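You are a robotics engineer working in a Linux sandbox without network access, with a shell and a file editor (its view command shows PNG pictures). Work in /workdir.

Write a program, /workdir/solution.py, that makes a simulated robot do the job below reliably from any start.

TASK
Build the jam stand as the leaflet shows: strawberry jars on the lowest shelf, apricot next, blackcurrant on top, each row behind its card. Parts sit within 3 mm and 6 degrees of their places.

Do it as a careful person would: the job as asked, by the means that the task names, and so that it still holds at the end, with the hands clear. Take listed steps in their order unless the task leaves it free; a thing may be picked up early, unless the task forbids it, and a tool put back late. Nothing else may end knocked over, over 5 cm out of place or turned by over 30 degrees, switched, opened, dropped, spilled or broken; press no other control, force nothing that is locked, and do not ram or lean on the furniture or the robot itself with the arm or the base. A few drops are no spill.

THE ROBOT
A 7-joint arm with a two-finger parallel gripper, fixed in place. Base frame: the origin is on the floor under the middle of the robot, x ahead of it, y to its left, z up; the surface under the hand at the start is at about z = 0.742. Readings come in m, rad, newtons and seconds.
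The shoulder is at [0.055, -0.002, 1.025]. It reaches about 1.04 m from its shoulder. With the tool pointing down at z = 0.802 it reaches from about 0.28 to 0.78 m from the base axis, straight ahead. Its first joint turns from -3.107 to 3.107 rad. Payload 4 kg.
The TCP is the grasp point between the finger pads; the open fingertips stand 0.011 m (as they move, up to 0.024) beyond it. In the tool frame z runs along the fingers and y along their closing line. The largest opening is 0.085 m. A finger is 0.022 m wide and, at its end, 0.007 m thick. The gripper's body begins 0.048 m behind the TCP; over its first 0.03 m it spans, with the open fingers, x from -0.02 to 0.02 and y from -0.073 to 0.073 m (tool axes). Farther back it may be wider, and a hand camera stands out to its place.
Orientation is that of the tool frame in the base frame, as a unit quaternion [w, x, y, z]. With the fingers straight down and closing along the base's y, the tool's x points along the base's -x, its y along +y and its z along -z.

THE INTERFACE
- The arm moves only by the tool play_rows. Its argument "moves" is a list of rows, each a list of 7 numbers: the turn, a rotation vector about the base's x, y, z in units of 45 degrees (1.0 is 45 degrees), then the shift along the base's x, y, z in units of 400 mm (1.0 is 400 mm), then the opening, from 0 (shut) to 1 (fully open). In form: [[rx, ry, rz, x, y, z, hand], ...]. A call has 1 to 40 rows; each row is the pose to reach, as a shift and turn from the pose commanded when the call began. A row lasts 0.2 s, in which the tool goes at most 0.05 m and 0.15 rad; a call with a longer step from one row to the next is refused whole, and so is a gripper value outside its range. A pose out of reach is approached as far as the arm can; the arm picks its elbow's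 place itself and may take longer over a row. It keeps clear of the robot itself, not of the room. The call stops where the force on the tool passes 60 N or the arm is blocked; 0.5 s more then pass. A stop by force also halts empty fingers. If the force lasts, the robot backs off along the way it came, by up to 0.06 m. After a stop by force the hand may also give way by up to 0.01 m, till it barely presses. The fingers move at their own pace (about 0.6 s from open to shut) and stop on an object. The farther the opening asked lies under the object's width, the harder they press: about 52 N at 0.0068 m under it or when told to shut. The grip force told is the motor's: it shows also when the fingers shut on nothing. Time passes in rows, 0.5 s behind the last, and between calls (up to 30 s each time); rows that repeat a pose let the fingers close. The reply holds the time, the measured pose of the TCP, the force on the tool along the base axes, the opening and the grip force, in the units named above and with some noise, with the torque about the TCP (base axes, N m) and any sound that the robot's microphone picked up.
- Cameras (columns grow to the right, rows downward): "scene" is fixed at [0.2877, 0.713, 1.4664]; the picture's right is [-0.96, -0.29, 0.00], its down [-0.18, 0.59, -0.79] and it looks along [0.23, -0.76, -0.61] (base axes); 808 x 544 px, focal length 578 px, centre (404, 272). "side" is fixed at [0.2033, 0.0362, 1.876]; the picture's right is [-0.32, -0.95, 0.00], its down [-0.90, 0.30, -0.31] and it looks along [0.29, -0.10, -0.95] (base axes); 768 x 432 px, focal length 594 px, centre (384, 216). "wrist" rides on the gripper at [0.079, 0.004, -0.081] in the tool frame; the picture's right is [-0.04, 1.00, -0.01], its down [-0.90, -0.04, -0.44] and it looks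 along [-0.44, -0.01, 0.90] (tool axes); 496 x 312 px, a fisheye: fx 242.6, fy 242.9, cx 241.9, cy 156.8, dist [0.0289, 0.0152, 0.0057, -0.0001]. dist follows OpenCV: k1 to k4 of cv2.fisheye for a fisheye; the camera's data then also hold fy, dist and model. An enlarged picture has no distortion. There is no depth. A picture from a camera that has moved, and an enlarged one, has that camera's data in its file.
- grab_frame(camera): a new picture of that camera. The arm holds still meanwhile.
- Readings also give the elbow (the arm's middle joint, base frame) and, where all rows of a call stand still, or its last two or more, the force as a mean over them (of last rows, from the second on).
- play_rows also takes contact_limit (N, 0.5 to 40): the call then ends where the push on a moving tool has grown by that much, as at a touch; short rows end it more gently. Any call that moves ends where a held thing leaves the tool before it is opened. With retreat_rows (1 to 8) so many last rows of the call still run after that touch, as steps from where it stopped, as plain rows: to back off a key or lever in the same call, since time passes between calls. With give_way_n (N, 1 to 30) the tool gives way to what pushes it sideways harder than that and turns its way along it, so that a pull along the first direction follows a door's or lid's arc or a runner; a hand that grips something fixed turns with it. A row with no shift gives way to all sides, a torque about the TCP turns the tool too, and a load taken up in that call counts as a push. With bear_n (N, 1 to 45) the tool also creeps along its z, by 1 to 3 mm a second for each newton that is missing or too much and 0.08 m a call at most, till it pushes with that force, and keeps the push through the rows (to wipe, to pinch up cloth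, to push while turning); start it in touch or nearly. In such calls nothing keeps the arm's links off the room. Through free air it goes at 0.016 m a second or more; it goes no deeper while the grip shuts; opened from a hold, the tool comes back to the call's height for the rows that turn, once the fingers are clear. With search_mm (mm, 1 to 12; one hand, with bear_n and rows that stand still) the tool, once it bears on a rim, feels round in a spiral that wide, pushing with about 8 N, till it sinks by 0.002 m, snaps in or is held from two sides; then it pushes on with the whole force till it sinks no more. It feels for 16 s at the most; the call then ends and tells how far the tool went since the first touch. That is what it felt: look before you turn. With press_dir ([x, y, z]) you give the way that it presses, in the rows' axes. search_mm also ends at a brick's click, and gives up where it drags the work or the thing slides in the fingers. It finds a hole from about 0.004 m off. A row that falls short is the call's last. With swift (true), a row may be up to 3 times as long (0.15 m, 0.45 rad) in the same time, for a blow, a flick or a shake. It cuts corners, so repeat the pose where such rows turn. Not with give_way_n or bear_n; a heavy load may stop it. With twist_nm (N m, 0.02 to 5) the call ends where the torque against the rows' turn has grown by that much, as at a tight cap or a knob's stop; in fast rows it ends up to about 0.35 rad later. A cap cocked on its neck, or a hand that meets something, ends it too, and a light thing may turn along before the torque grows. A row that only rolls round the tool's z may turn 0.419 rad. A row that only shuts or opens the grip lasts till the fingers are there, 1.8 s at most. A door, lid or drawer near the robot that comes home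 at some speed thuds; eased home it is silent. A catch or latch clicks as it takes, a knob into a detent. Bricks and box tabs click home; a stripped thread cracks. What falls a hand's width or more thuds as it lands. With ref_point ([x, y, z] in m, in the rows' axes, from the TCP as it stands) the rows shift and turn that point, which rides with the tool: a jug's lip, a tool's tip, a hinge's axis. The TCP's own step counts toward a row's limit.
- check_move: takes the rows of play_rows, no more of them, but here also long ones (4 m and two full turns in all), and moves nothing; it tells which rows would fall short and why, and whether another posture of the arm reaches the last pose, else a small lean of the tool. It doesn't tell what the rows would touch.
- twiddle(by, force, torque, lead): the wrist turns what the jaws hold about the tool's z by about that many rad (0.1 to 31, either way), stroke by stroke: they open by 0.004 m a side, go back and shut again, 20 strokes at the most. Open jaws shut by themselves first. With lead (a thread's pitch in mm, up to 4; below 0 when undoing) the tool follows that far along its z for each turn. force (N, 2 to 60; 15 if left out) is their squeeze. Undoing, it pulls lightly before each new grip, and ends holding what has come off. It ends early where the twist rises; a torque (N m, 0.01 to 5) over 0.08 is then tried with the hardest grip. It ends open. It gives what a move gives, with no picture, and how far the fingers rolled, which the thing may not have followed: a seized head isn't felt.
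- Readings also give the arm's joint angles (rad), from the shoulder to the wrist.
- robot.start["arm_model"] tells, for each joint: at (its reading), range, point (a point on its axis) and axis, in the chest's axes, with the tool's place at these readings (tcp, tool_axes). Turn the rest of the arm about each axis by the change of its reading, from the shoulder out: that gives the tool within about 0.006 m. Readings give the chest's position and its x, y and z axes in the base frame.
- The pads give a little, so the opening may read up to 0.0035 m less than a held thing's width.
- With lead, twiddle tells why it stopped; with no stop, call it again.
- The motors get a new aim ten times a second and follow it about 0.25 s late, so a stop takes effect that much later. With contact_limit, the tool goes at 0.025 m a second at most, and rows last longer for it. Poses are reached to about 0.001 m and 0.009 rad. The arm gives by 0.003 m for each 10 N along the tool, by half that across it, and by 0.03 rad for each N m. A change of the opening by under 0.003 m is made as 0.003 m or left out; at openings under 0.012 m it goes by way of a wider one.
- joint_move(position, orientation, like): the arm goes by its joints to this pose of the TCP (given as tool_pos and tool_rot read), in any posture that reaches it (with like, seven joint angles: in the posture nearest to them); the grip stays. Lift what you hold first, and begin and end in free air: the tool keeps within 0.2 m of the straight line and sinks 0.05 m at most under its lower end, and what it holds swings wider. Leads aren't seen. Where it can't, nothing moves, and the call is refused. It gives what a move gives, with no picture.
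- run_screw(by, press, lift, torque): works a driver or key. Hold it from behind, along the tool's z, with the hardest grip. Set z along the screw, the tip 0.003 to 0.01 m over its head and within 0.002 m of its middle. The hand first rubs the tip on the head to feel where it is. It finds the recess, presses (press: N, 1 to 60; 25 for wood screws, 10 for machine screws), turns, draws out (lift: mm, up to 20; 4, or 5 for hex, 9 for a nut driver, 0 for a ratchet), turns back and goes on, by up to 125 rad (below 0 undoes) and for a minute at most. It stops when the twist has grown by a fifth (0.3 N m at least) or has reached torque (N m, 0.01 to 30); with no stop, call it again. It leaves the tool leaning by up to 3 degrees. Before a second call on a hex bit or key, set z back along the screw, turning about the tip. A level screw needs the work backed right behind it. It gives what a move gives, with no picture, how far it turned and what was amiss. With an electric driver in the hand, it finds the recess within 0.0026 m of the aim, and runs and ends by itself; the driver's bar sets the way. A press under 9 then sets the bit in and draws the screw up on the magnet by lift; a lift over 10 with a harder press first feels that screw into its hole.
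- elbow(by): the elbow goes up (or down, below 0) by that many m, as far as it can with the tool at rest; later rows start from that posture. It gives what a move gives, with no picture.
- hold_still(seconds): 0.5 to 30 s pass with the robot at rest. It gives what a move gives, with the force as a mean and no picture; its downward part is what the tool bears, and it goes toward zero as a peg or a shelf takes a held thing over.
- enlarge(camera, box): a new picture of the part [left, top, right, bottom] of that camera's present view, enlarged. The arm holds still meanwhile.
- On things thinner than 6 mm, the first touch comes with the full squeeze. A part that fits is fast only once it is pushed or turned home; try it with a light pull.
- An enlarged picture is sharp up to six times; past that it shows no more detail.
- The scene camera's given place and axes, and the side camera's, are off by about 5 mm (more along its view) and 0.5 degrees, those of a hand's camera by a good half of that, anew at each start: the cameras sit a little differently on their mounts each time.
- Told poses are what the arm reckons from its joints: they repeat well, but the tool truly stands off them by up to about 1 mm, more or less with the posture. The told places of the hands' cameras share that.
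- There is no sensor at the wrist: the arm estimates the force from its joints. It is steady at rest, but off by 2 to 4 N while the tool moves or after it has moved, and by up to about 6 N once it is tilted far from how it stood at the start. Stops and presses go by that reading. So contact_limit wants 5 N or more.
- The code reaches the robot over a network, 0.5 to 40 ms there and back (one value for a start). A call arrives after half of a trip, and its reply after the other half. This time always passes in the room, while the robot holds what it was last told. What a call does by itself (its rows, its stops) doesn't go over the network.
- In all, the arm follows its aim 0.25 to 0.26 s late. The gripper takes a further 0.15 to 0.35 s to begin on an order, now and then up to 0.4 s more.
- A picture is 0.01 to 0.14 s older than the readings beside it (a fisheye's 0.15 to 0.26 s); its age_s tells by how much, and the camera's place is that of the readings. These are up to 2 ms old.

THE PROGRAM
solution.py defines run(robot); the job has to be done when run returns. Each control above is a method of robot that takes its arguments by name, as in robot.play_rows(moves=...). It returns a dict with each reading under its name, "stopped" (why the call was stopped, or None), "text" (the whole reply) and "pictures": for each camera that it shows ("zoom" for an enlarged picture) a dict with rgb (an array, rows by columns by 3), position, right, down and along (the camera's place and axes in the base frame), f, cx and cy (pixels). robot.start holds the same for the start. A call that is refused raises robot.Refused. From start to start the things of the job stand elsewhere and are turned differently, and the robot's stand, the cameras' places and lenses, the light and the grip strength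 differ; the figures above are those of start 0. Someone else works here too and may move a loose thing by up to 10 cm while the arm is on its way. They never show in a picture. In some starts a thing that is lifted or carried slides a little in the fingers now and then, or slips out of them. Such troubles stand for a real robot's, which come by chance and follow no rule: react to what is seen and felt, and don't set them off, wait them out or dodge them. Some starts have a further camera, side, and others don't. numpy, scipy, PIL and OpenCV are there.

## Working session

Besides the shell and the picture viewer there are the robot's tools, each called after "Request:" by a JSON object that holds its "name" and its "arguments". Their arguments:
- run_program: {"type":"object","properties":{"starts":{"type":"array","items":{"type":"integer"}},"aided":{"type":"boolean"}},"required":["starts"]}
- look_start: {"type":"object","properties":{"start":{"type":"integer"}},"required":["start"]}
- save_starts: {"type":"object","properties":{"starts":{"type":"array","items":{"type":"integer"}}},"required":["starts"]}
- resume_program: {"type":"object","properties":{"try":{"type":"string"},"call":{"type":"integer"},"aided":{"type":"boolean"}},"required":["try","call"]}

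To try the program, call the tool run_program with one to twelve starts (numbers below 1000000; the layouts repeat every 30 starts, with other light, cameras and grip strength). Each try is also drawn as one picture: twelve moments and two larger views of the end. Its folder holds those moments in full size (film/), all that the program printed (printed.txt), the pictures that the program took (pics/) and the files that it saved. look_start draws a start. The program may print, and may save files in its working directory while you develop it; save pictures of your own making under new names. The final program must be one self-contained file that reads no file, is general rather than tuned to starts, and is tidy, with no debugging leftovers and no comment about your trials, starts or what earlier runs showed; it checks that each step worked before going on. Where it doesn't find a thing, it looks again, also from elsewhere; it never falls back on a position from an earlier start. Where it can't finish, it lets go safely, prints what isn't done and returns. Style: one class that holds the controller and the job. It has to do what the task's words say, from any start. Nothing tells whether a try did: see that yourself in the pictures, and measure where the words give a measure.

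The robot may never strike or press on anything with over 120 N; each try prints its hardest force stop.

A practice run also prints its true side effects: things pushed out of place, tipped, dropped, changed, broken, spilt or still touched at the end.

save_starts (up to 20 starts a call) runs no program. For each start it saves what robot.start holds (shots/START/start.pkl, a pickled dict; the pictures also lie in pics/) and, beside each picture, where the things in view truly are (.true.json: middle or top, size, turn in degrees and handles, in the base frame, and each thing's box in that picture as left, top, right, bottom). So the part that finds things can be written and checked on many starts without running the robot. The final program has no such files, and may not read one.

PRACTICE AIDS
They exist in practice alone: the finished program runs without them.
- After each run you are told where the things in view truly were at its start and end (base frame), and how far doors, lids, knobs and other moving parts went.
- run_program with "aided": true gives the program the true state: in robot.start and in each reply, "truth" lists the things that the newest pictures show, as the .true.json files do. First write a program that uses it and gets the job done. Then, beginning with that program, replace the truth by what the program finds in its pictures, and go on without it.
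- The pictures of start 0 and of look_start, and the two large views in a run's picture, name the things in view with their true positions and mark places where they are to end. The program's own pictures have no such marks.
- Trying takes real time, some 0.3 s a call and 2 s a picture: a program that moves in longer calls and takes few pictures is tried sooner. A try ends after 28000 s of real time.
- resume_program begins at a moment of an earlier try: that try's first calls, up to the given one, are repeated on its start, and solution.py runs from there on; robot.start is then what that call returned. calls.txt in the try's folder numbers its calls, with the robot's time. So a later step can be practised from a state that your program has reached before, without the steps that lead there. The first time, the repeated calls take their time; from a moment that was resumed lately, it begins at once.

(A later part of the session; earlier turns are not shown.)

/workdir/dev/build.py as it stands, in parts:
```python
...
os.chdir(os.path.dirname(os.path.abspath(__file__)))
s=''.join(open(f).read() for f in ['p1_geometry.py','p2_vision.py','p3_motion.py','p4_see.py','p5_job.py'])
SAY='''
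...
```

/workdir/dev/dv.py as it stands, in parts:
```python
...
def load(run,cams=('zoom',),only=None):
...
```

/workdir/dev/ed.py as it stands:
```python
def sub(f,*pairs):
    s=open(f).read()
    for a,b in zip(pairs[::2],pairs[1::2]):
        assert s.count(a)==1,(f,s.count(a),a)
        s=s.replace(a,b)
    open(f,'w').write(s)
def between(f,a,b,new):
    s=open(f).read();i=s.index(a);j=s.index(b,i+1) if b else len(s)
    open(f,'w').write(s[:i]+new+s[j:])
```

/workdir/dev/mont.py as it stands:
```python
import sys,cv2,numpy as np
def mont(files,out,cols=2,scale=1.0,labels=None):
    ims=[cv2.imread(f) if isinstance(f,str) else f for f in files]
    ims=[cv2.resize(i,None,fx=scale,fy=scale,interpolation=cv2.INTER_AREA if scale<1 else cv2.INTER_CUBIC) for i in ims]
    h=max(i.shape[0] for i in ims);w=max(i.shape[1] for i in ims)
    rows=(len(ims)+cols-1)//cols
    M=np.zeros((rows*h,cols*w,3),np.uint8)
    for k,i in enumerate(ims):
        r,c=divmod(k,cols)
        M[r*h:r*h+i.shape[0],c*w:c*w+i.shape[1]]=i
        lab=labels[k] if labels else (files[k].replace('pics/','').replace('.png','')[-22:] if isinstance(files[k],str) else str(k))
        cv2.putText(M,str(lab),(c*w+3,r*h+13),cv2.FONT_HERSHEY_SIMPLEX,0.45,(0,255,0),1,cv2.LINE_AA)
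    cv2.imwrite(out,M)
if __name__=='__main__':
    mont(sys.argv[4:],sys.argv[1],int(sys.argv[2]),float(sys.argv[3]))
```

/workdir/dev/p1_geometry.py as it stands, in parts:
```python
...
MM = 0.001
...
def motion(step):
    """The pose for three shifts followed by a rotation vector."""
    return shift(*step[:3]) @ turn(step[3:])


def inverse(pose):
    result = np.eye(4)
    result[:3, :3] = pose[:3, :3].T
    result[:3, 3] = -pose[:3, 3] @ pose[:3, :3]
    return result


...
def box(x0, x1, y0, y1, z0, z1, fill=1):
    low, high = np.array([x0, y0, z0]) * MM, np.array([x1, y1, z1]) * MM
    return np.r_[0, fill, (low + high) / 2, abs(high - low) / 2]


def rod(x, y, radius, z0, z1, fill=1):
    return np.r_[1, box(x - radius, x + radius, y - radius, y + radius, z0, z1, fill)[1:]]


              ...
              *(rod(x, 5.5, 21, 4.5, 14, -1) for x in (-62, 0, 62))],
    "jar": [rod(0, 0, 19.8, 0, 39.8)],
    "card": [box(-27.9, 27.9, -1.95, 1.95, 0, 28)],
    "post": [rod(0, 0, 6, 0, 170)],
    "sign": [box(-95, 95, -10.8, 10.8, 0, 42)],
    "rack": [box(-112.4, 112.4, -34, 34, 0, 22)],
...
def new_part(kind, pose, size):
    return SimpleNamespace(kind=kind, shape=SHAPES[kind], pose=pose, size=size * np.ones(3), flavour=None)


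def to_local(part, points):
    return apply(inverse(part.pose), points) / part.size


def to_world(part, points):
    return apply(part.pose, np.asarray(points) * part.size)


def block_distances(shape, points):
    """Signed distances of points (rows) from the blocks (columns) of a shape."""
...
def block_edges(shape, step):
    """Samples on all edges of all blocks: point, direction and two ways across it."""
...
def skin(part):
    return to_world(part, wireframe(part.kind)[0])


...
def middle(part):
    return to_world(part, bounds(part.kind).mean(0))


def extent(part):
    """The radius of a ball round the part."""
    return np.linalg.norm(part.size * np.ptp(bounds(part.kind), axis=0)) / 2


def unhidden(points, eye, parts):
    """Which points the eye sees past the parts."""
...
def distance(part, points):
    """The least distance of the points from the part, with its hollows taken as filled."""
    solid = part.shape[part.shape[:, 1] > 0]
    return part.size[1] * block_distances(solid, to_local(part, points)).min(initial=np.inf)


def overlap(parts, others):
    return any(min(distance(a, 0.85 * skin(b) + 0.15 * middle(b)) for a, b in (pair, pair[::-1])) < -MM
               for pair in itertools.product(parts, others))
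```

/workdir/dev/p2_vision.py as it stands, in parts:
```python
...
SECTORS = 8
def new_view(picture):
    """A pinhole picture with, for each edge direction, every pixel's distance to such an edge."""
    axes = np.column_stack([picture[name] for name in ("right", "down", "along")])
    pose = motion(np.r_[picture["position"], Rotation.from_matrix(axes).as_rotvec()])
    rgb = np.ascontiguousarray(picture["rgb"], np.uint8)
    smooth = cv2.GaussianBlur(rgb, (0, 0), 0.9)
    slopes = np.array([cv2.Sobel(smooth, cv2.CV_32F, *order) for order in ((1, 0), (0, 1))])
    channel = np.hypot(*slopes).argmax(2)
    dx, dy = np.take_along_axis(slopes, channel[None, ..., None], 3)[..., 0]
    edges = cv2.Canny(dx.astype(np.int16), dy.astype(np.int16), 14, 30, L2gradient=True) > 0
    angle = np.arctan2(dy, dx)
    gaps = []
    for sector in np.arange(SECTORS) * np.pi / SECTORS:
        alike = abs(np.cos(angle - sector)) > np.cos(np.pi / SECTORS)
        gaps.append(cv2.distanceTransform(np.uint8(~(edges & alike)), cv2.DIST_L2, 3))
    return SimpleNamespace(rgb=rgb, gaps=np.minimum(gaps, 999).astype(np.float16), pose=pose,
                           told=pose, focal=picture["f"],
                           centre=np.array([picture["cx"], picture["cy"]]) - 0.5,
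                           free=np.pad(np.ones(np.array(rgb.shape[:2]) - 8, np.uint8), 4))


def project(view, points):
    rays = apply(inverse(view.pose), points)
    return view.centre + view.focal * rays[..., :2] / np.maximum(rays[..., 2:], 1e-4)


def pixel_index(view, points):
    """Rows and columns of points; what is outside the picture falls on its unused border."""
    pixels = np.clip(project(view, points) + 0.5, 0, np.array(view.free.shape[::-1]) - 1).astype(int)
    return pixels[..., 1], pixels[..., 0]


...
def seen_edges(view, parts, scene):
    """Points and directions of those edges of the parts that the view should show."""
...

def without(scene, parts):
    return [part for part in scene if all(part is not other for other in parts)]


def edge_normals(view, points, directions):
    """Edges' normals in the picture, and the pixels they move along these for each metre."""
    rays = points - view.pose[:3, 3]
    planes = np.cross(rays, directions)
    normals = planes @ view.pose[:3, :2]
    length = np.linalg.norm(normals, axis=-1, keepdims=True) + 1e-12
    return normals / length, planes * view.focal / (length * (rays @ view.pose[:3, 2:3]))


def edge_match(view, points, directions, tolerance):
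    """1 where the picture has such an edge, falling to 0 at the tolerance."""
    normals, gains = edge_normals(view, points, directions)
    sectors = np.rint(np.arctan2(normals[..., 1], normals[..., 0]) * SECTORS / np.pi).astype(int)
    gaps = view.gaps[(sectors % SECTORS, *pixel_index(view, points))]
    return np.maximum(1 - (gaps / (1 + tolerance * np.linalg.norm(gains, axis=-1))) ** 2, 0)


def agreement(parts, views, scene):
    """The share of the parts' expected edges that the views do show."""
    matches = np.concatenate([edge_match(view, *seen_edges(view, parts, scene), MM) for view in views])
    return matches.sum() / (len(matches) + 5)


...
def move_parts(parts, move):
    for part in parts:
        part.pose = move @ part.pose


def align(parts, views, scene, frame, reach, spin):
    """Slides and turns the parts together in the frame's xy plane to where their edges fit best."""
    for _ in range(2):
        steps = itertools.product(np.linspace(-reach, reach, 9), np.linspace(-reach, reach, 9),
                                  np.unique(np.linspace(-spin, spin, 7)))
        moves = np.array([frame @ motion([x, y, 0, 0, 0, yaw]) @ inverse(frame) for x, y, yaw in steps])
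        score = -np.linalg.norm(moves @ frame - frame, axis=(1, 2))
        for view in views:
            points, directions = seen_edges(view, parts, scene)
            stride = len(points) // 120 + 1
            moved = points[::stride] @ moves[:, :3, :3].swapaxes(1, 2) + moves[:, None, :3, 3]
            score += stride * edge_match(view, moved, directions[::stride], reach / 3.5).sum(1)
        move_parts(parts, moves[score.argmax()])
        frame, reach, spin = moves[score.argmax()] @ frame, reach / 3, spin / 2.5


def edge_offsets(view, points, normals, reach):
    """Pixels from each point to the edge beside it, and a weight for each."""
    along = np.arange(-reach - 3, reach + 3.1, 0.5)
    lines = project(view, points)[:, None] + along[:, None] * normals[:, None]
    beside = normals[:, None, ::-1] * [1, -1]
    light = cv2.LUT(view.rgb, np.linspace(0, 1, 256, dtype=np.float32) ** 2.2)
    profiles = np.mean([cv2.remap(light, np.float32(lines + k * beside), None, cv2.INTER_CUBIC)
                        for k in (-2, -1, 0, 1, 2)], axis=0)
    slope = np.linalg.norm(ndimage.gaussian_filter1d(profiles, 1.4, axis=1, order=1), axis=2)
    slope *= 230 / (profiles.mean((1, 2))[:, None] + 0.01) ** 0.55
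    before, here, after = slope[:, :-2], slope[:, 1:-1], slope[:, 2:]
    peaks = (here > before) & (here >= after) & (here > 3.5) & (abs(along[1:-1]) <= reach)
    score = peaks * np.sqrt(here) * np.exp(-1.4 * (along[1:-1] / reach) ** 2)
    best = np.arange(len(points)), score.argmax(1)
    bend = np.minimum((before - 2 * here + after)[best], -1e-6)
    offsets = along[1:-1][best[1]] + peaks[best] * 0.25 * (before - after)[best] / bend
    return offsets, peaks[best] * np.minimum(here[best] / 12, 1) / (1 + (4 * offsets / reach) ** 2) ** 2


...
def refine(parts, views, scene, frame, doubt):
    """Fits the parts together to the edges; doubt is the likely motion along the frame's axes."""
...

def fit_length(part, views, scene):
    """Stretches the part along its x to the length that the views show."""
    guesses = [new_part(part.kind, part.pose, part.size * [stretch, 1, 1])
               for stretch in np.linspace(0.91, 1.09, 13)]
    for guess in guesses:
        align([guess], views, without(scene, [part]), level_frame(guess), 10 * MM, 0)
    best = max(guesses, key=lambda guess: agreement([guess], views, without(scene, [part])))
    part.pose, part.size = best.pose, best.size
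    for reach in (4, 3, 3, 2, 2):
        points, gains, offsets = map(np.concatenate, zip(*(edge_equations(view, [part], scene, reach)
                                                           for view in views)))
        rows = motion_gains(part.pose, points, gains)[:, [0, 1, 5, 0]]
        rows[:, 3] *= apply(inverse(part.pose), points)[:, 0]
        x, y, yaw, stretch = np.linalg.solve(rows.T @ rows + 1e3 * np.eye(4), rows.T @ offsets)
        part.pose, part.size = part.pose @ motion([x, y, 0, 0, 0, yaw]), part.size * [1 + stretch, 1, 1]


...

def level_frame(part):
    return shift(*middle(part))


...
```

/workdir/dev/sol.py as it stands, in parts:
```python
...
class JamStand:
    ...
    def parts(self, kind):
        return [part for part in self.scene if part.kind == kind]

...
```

View /workdir/dev/a.png

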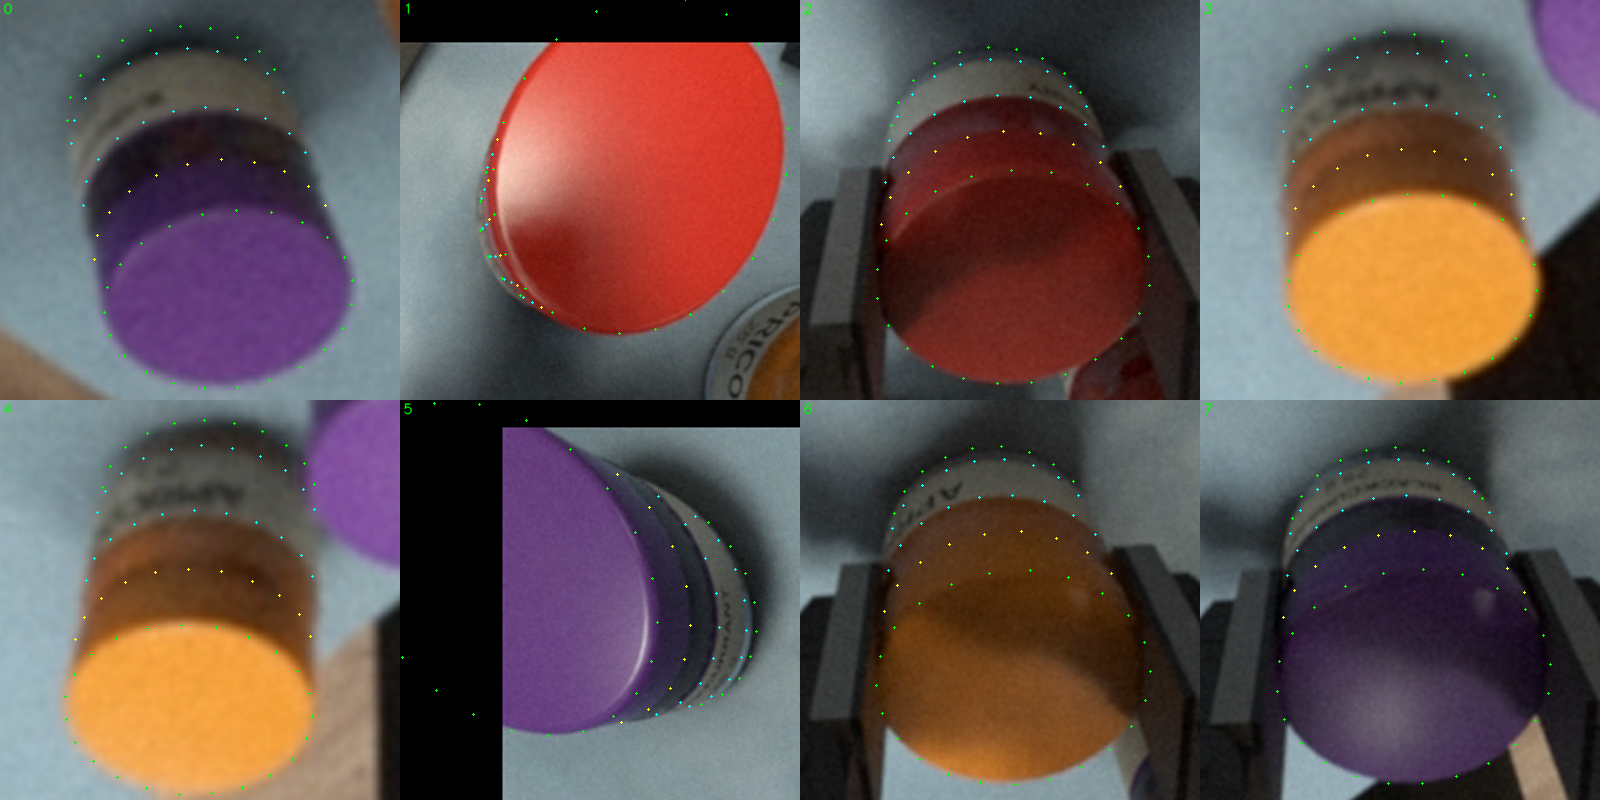

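```bash
cd /workdir/dev; python3 - <<'E'
import pickle,glob,re,collections
C=collections.Counter()
for f in glob.glob('../runs/*/log.pkl'):
    for n,k,r in pickle.load(open(f,'rb')):
        if r.get('stopped'): C[n+': '+re.sub(r'[-\d.]+','#',r['stopped'])]+=1
for k,v in C.items(): print(v,k)
L=pickle.load(open('../runs/010_start2/log.pkl','rb'))
for n,k,r in L:
    if r.get('stopped') and 'left' in r['stopped']: print(r['text'][:900]); print([x for x in r if x!='truth'])
E
cat t3.py t5.py; mkdir -p old1; cp p*.py old1/
```

```text
from dv import *
for s in map(int,sys.argv[1:]):
    V,L=load(f'../runs/009_start{s}');V=V[1::3];j=job(L);t=time.time();j.survey(V);T=truth(s);b=T[0]
    print('true',b.pose[2,3],b.size,time.time()-t,np.array([min(np.linalg.norm(p.pose[:2,3]-q.pose[:2,3]) for p in j.scene if p.kind==q.kind) for q in T])*1000)
    mont([draw(v,j.scene,k=1) for v in V],f'a{s}.png',4,.8)
    v=new_view(L[0][2]['pictures']['scene']);v.pose=j.scene_camera;cv2.imwrite(f'b{s}.png',draw(v,j.scene,k=1))
    pickle.dump({k:v for k,v in vars(j).items() if k!='robot'},open(f'state{s}.pkl','wb'))
from dv import *
for s in map(int,sys.argv[1:]):
    j=JamStand.__new__(JamStand);vars(j).update(pickle.load(open(f'state{s}.pkl','rb')));j.seats=[];j.lay_out_seats()
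    for seat in j.seats[1:]:
        t=time.time()
        loose=[p for p in without(j.scene,j.stand()) if (p.kind,p.flavour)==(seat.kind,seat.flavour)]
        plan=min((j.plan(p,j.goal(seat)) for p in loose),key=lambda p:p.cost)
        if plan.cost>99: print(s,seat.kind,'NO PLAN');plan.part=loose[0]
        else:
          cant=lambda o:round(np.degrees(np.arccos(min(1,o.lean[2,2]))))
          print(s,seat.kind,'cost %.2f'%plan.cost,plan.pads*1000,'pitch',round(np.degrees(np.arccos(-plan.grasp[2,2]))),'cant',cant(plan.pick),cant(plan.put),'room %.1f %.1f'%(plan.pick.room*1000,plan.put.room*1000),'roll %.1f %.1f'%(plan.pick.roll,plan.put.roll),'t %.1f'%(time.time()-t))
        plan.part.pose=j.goal(seat);seat.part=plan.partTraceback (most recent call last):
  File "<stdin>", line 4, in <module>
ValueError: too many values to unpack (expected 3)
```

```bash
cd /workdir/dev; python3 - <<'E'
import pickle,glob,re,collections
C=collections.Counter()
for f in glob.glob('../runs/00[6-9]*/log.pkl')+glob.glob('../runs/01*/log.pkl'):
    try:
      for n,k,r in pickle.load(open(f,'rb')):
        if r.get('stopped'): C[n+': '+re.sub(r'[-\d.]+','#',r['stopped'])]+=1
    except Exception as e: pass
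for k,v in C.items(): print(v,k)
L=pickle.load(open('../runs/010_start2/log.pkl','rb'))
for n,k,r in L:
    if r.get('stopped') and 'left' in r['stopped']: print(r['text'][:900]); print([x for x in r if x!='truth'])
E
for s in 0 2 4; do tail -5 ../runs/010_start$s/trace.txt | cut -c1-200; done
```

```text
52 play_rows: stopped in row #: the force on the tool changed by as much as was asked; the commanded pose now lies on the row's line, as far along as the tool got
2 play_rows: stopped in row #: the held thing left the tool; the commanded pose is now the measured one
2 play_rows: stopped in row #: the force on the tool passed its limit at # N (the readings are from after the stop); the commanded pose is now the measured one
[189 274s]   locate jar 1 0.87 [  0.11   0.64 -33.33]
[191 276s]   trim [ 0.15  0.05  0.04  0.42 -0.18  0.38]
[195 281s]   closed 39.9 40.4 [-0.16 -0.01 -0.35  5.52 -1.6   3.12]
[195 281s]   gauge 0.75 [-1.28 -0.26  2.62  3.77 10.    0.09]
[197 284s]   stop stopped in row 4: the held thing left the tool; the commanded pose is now the measured one [ -40.89 -244.58   58.3    -3.77   -2.   -468.86]
[210 309s] jar apricot cost 0.19 [ 0.    0.   31.96] pitch 0 room 40.0 10.6
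[213 315s]   locate jar 1 0.89 [-0.15 -0.33 93.32]
[215 317s]   trim [ 0.06  1.   -0.18  0.13  0.71 -0.17]
[217 319s]   trim [-0.26 -0.04 -0.08  0.03 -0.23 -0.17]
[221 323s]   closed 34.4 41.8 [ 0.05 -0.85  0.19 -0.62 -0.73 -0.57]
[71 124s]   trim [-0.09  0.37 -0.33  0.41 -0.88 -0.41]
[73 126s]   trim [-0.24  0.36 -0.33  0.08  0.22 -0.41]
[77 130s]   closed 62.9 62.5 [-0.42  0.4   0.09 -1.54  1.75 -3.27]
[77 130s]   gauge 0.88 [ 0.02 -0.31  0.33  2.42 -5.03 -0.65]
[78 131s]   stop stopped in row 3: the held thing left the tool; the commanded pose is now the measured one [-0.21  0.18 -0.03  4.9   4.83 -1.71]
```

```bash
cd /workdir/dev; cat > e1.py <<'E'
from ed import *
f='p1_geometry.py'
sub(f,'''    "jar": [rod(0, 0, 19.8, 0, 39.8)],''','''    "jar": [rod(0, 0, 18.5, 0, 30), rod(0, 0, 19.8, 5.5, 19), rod(0, 0, 19.3, 30, 39.6)],''',
'''    "sign": [box(-95, 95, -10.8, 10.8, 0, 42)],''','''    "sign": [box(-95, 95, -10.8, 10.8, 0, 42), *(rod(x, 0, 6.7, 0, 20, -1) for x in (-70, 70))],''',
'''pose=pose, size=size * np.ones(3), flavour=None)
''','''pose=pose, size=size, flavour=None, misses=0)


def changed(record, **changes):
    return SimpleNamespace(**{**vars(record), **changes})


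def without(items, others):
    return [item for item in items if all(item is not other for other in others)]
''','''    return part.size[1] * block_distances(''','''    return part.size * block_distances(''')
between(f,'def overlap(',None,'''def overlap(parts, others):
    """Whether any of the parts reaches deep into the material of any of the others."""
    for pair in itertools.product(parts, others):
        if np.linalg.norm(middle(pair[0]) - middle(pair[1])) < extent(pair[0]) + extent(pair[1]):
            for a, b in (pair, pair[::-1]):
                gaps, solid = block_distances(a.shape, to_local(a, skin(b))), a.shape[:, 1] > 0
                if ((gaps[:, solid] < -3 * MM).any(1) & (gaps[:, ~solid] > 3 * MM).all(1)).any():
                    return True
    return False
''')
f='p2_vision.py'
between(f,'    angle = np.arctan2(dy, dx)','def project(','''    sectors = np.arange(SECTORS)[:, None, None] * np.pi / SECTORS
    alike = abs(np.cos(np.arctan2(dy, dx) - sectors)) > np.cos(np.pi / SECTORS)
    return SimpleNamespace(rgb=rgb, gaps=edge_gaps(edges & alike), pose=pose, told=pose,
                           focal=picture["f"], centre=np.array([picture["cx"], picture["cy"]]) - 0.5,
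                           free=np.pad(np.ones(np.array(rgb.shape[:2]) - 8, np.uint8), 4))


def edge_gaps(layers):
    gaps = [cv2.distanceTransform(np.uint8(~layer), cv2.DIST_L2, 3) for layer in layers]
    return np.minimum(gaps, 999).astype(np.float16)


''')
between(f,'def without(','def edge_normals(','''def unexplained(view, scene):
    """The view without the edges of the known parts."""
    points, directions = seen_edges(view, scene, [])
    known = np.zeros_like(view.free)
    for along in np.linspace(-3 * MM, 3 * MM, 5):
        known[pixel_index(view, points + along * directions)] = 1
    known = ndimage.binary_dilation(known, iterations=2)
    return changed(view, gaps=edge_gaps((view.gaps == 0) & ~known))


''')
between(f,'def align(','def edge_offsets(','''def try_steps(parts, views, scene, frame, steps, tolerance):
    """Moves the parts with the frame by that step which fits their edges best. Gives the new frame."""
    moves = np.array([frame @ motion(step) for step in steps]) @ inverse(frame)
    score = -np.linalg.norm(moves @ frame - frame, axis=(1, 2))
    for view in views:
        points, directions = seen_edges(view, parts, scene)
        stride = len(points) // 120 + 1
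        spins = moves[:, :3, :3].swapaxes(1, 2)
        moved = points[::stride] @ spins + moves[:, None, :3, 3]
        score += stride * edge_match(view, moved, directions[::stride] @ spins, tolerance).sum(1)
    move_parts(parts, moves[score.argmax()])
    return moves[score.argmax()] @ frame


def align(parts, views, scene, frame, reach, spin):
    """Slides and turns the parts together in the frame's xy plane to where their edges fit best."""
    for _ in range(2):
        shifts = np.linspace(-reach, reach, 9)
        steps = itertools.product(shifts, shifts, [0], [0], [0], np.linspace(-spin, spin, 7))
        frame = try_steps(parts, views, scene, frame, steps, reach / 3.5)
        reach, spin = reach / 3, spin / 2.5


def tumble(part, views, scene):
    """Moves and tilts a part in every way to where its edges fit best."""
    chance = np.random.default_rng(0)
    for reach in np.geomspace(10 * MM, 2 * MM, 7):
        steps = chance.normal(size=(400, 6)) * reach * np.repeat([0.5, 0.7 / extent(part)], 3)
        try_steps([part], views, scene, level_frame(part), np.r_[steps, 0 * steps[:1]], reach / 2)
    refine([part], views, scene, level_frame(part), [5 * MM] * 3 + [0.1] * 3)


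''')
between(f,'def fit_length(','def level_frame(','''def track(parts, views, scene, frame, doubt):
    """Fits the parts in the frame's xy plane; a place farther off has to fit clearly better."""
    others, best, fitted = without(scene, parts), -1, parts
    for reach in (0, 6 * MM, 16 * MM):
        copies = [changed(part) for part in parts]
        if reach:
            align(copies, views, others, frame, reach, min(0.3, 1.5 * reach / extent(parts[0])))
        refine(copies, views, others, frame, doubt)
        score = agreement(copies, views, others)
        if score > best + 0.05:
            best, fitted = score, copies
        if best > 0.8:
            break
    return best, [part.pose for part in fitted]


def colour(part, patch, views, scene):
    """The colour of a patch on the part, black where no view shows it."""
    points, colours = to_world(part, block_edges(np.array(patch), 2 * MM)[:, 0]), [np.zeros((1, 3))]
    for view in views:
        shown = view.free[pixel_index(view, points)] > 0
        shown &= unhidden(points, view.pose[:3, 3], [part, *scene])
        colours.append(view.rgb[pixel_index(view, points[shown])])
    return np.concatenate(colours).mean(0)


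def hue(rgb):
    """In radians: purple is below red at 0, orange above it."""
    return np.angle(rgb @ np.exp(2j * np.pi / 3 * np.arange(3)))


''')
E
python3 e1.py; python3 - <<'E'
import sys; sys.path.insert(0,'.')
import cv2,glob
from mont import mont
ims=[]
for f,b in (('421',(340,210,440,390)),('456',(310,220,400,340)),('445',(0,100,496,496)),('451',(0,100,496,496))):
    im=cv2.imread(f'../runs/010_start1/pics/{f}_zoom.png'); ims.append(im)
mont(ims,'a.png',4,0.8)
E
ls ../shots/0/pics; ls ../runs/003_start0/pics ../runs/004_start0/pics | head -60 | tr '\n' ' '
```

```text
000_scene.json
000_scene.png
000_scene.true.json
000_side.json
000_side.png
000_side.true.json
000_wrist.json
000_wrist.png
000_wrist.true.json
../runs/003_start0/pics: 000_scene.json 000_scene.png 000_side.json 000_side.png 000_wrist.json 000_wrist.png 001_zoom.json 001_zoom.png 002_zoom.json 002_zoom.png 003_zoom.json 003_zoom.png 004_zoom.json 004_zoom.png 005_zoom.json 005_zoom.png 006_zoom.json 006_zoom.png 007_zoom.json 007_zoom.png 008_zoom.json 008_zoom.png 009_zoom.json 009_zoom.png 010_zoom.json 010_zoom.png 011_zoom.json 011_zoom.png 012_zoom.json 012_zoom.png  ../runs/004_start0/pics: 000_scene.json 000_scene.png 000_side.json 000_side.png 000_wrist.json 000_wrist.png 002_wrist.json 002_wrist.png 004_wrist.json 004_wrist.png 007_wrist.json 007_wrist.png 009_wrist.json 009_wrist.png 012_wrist.json 012_wrist.png 013_zoom.json 013_zoom.png 015_wrist.json 015_wrist.png 017_wrist.json 017_wrist.png 020_wrist.json 020_wrist.png 022_wrist.json 022_wrist.png 025_wrist.json 
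```

```bash
cd /workdir/dev; python3 - <<'E'
import sys; sys.path.insert(0,'.')
import cv2,glob
from mont import mont
ims=[cv2.resize(cv2.imread(f),(520,350),interpolation=cv2.INTER_AREA) for f in sorted(glob.glob('../runs/003_start0/pics/*zoom.png'))]
mont(ims,'a.png',4,.8)
E
```

```text
(no output)
```

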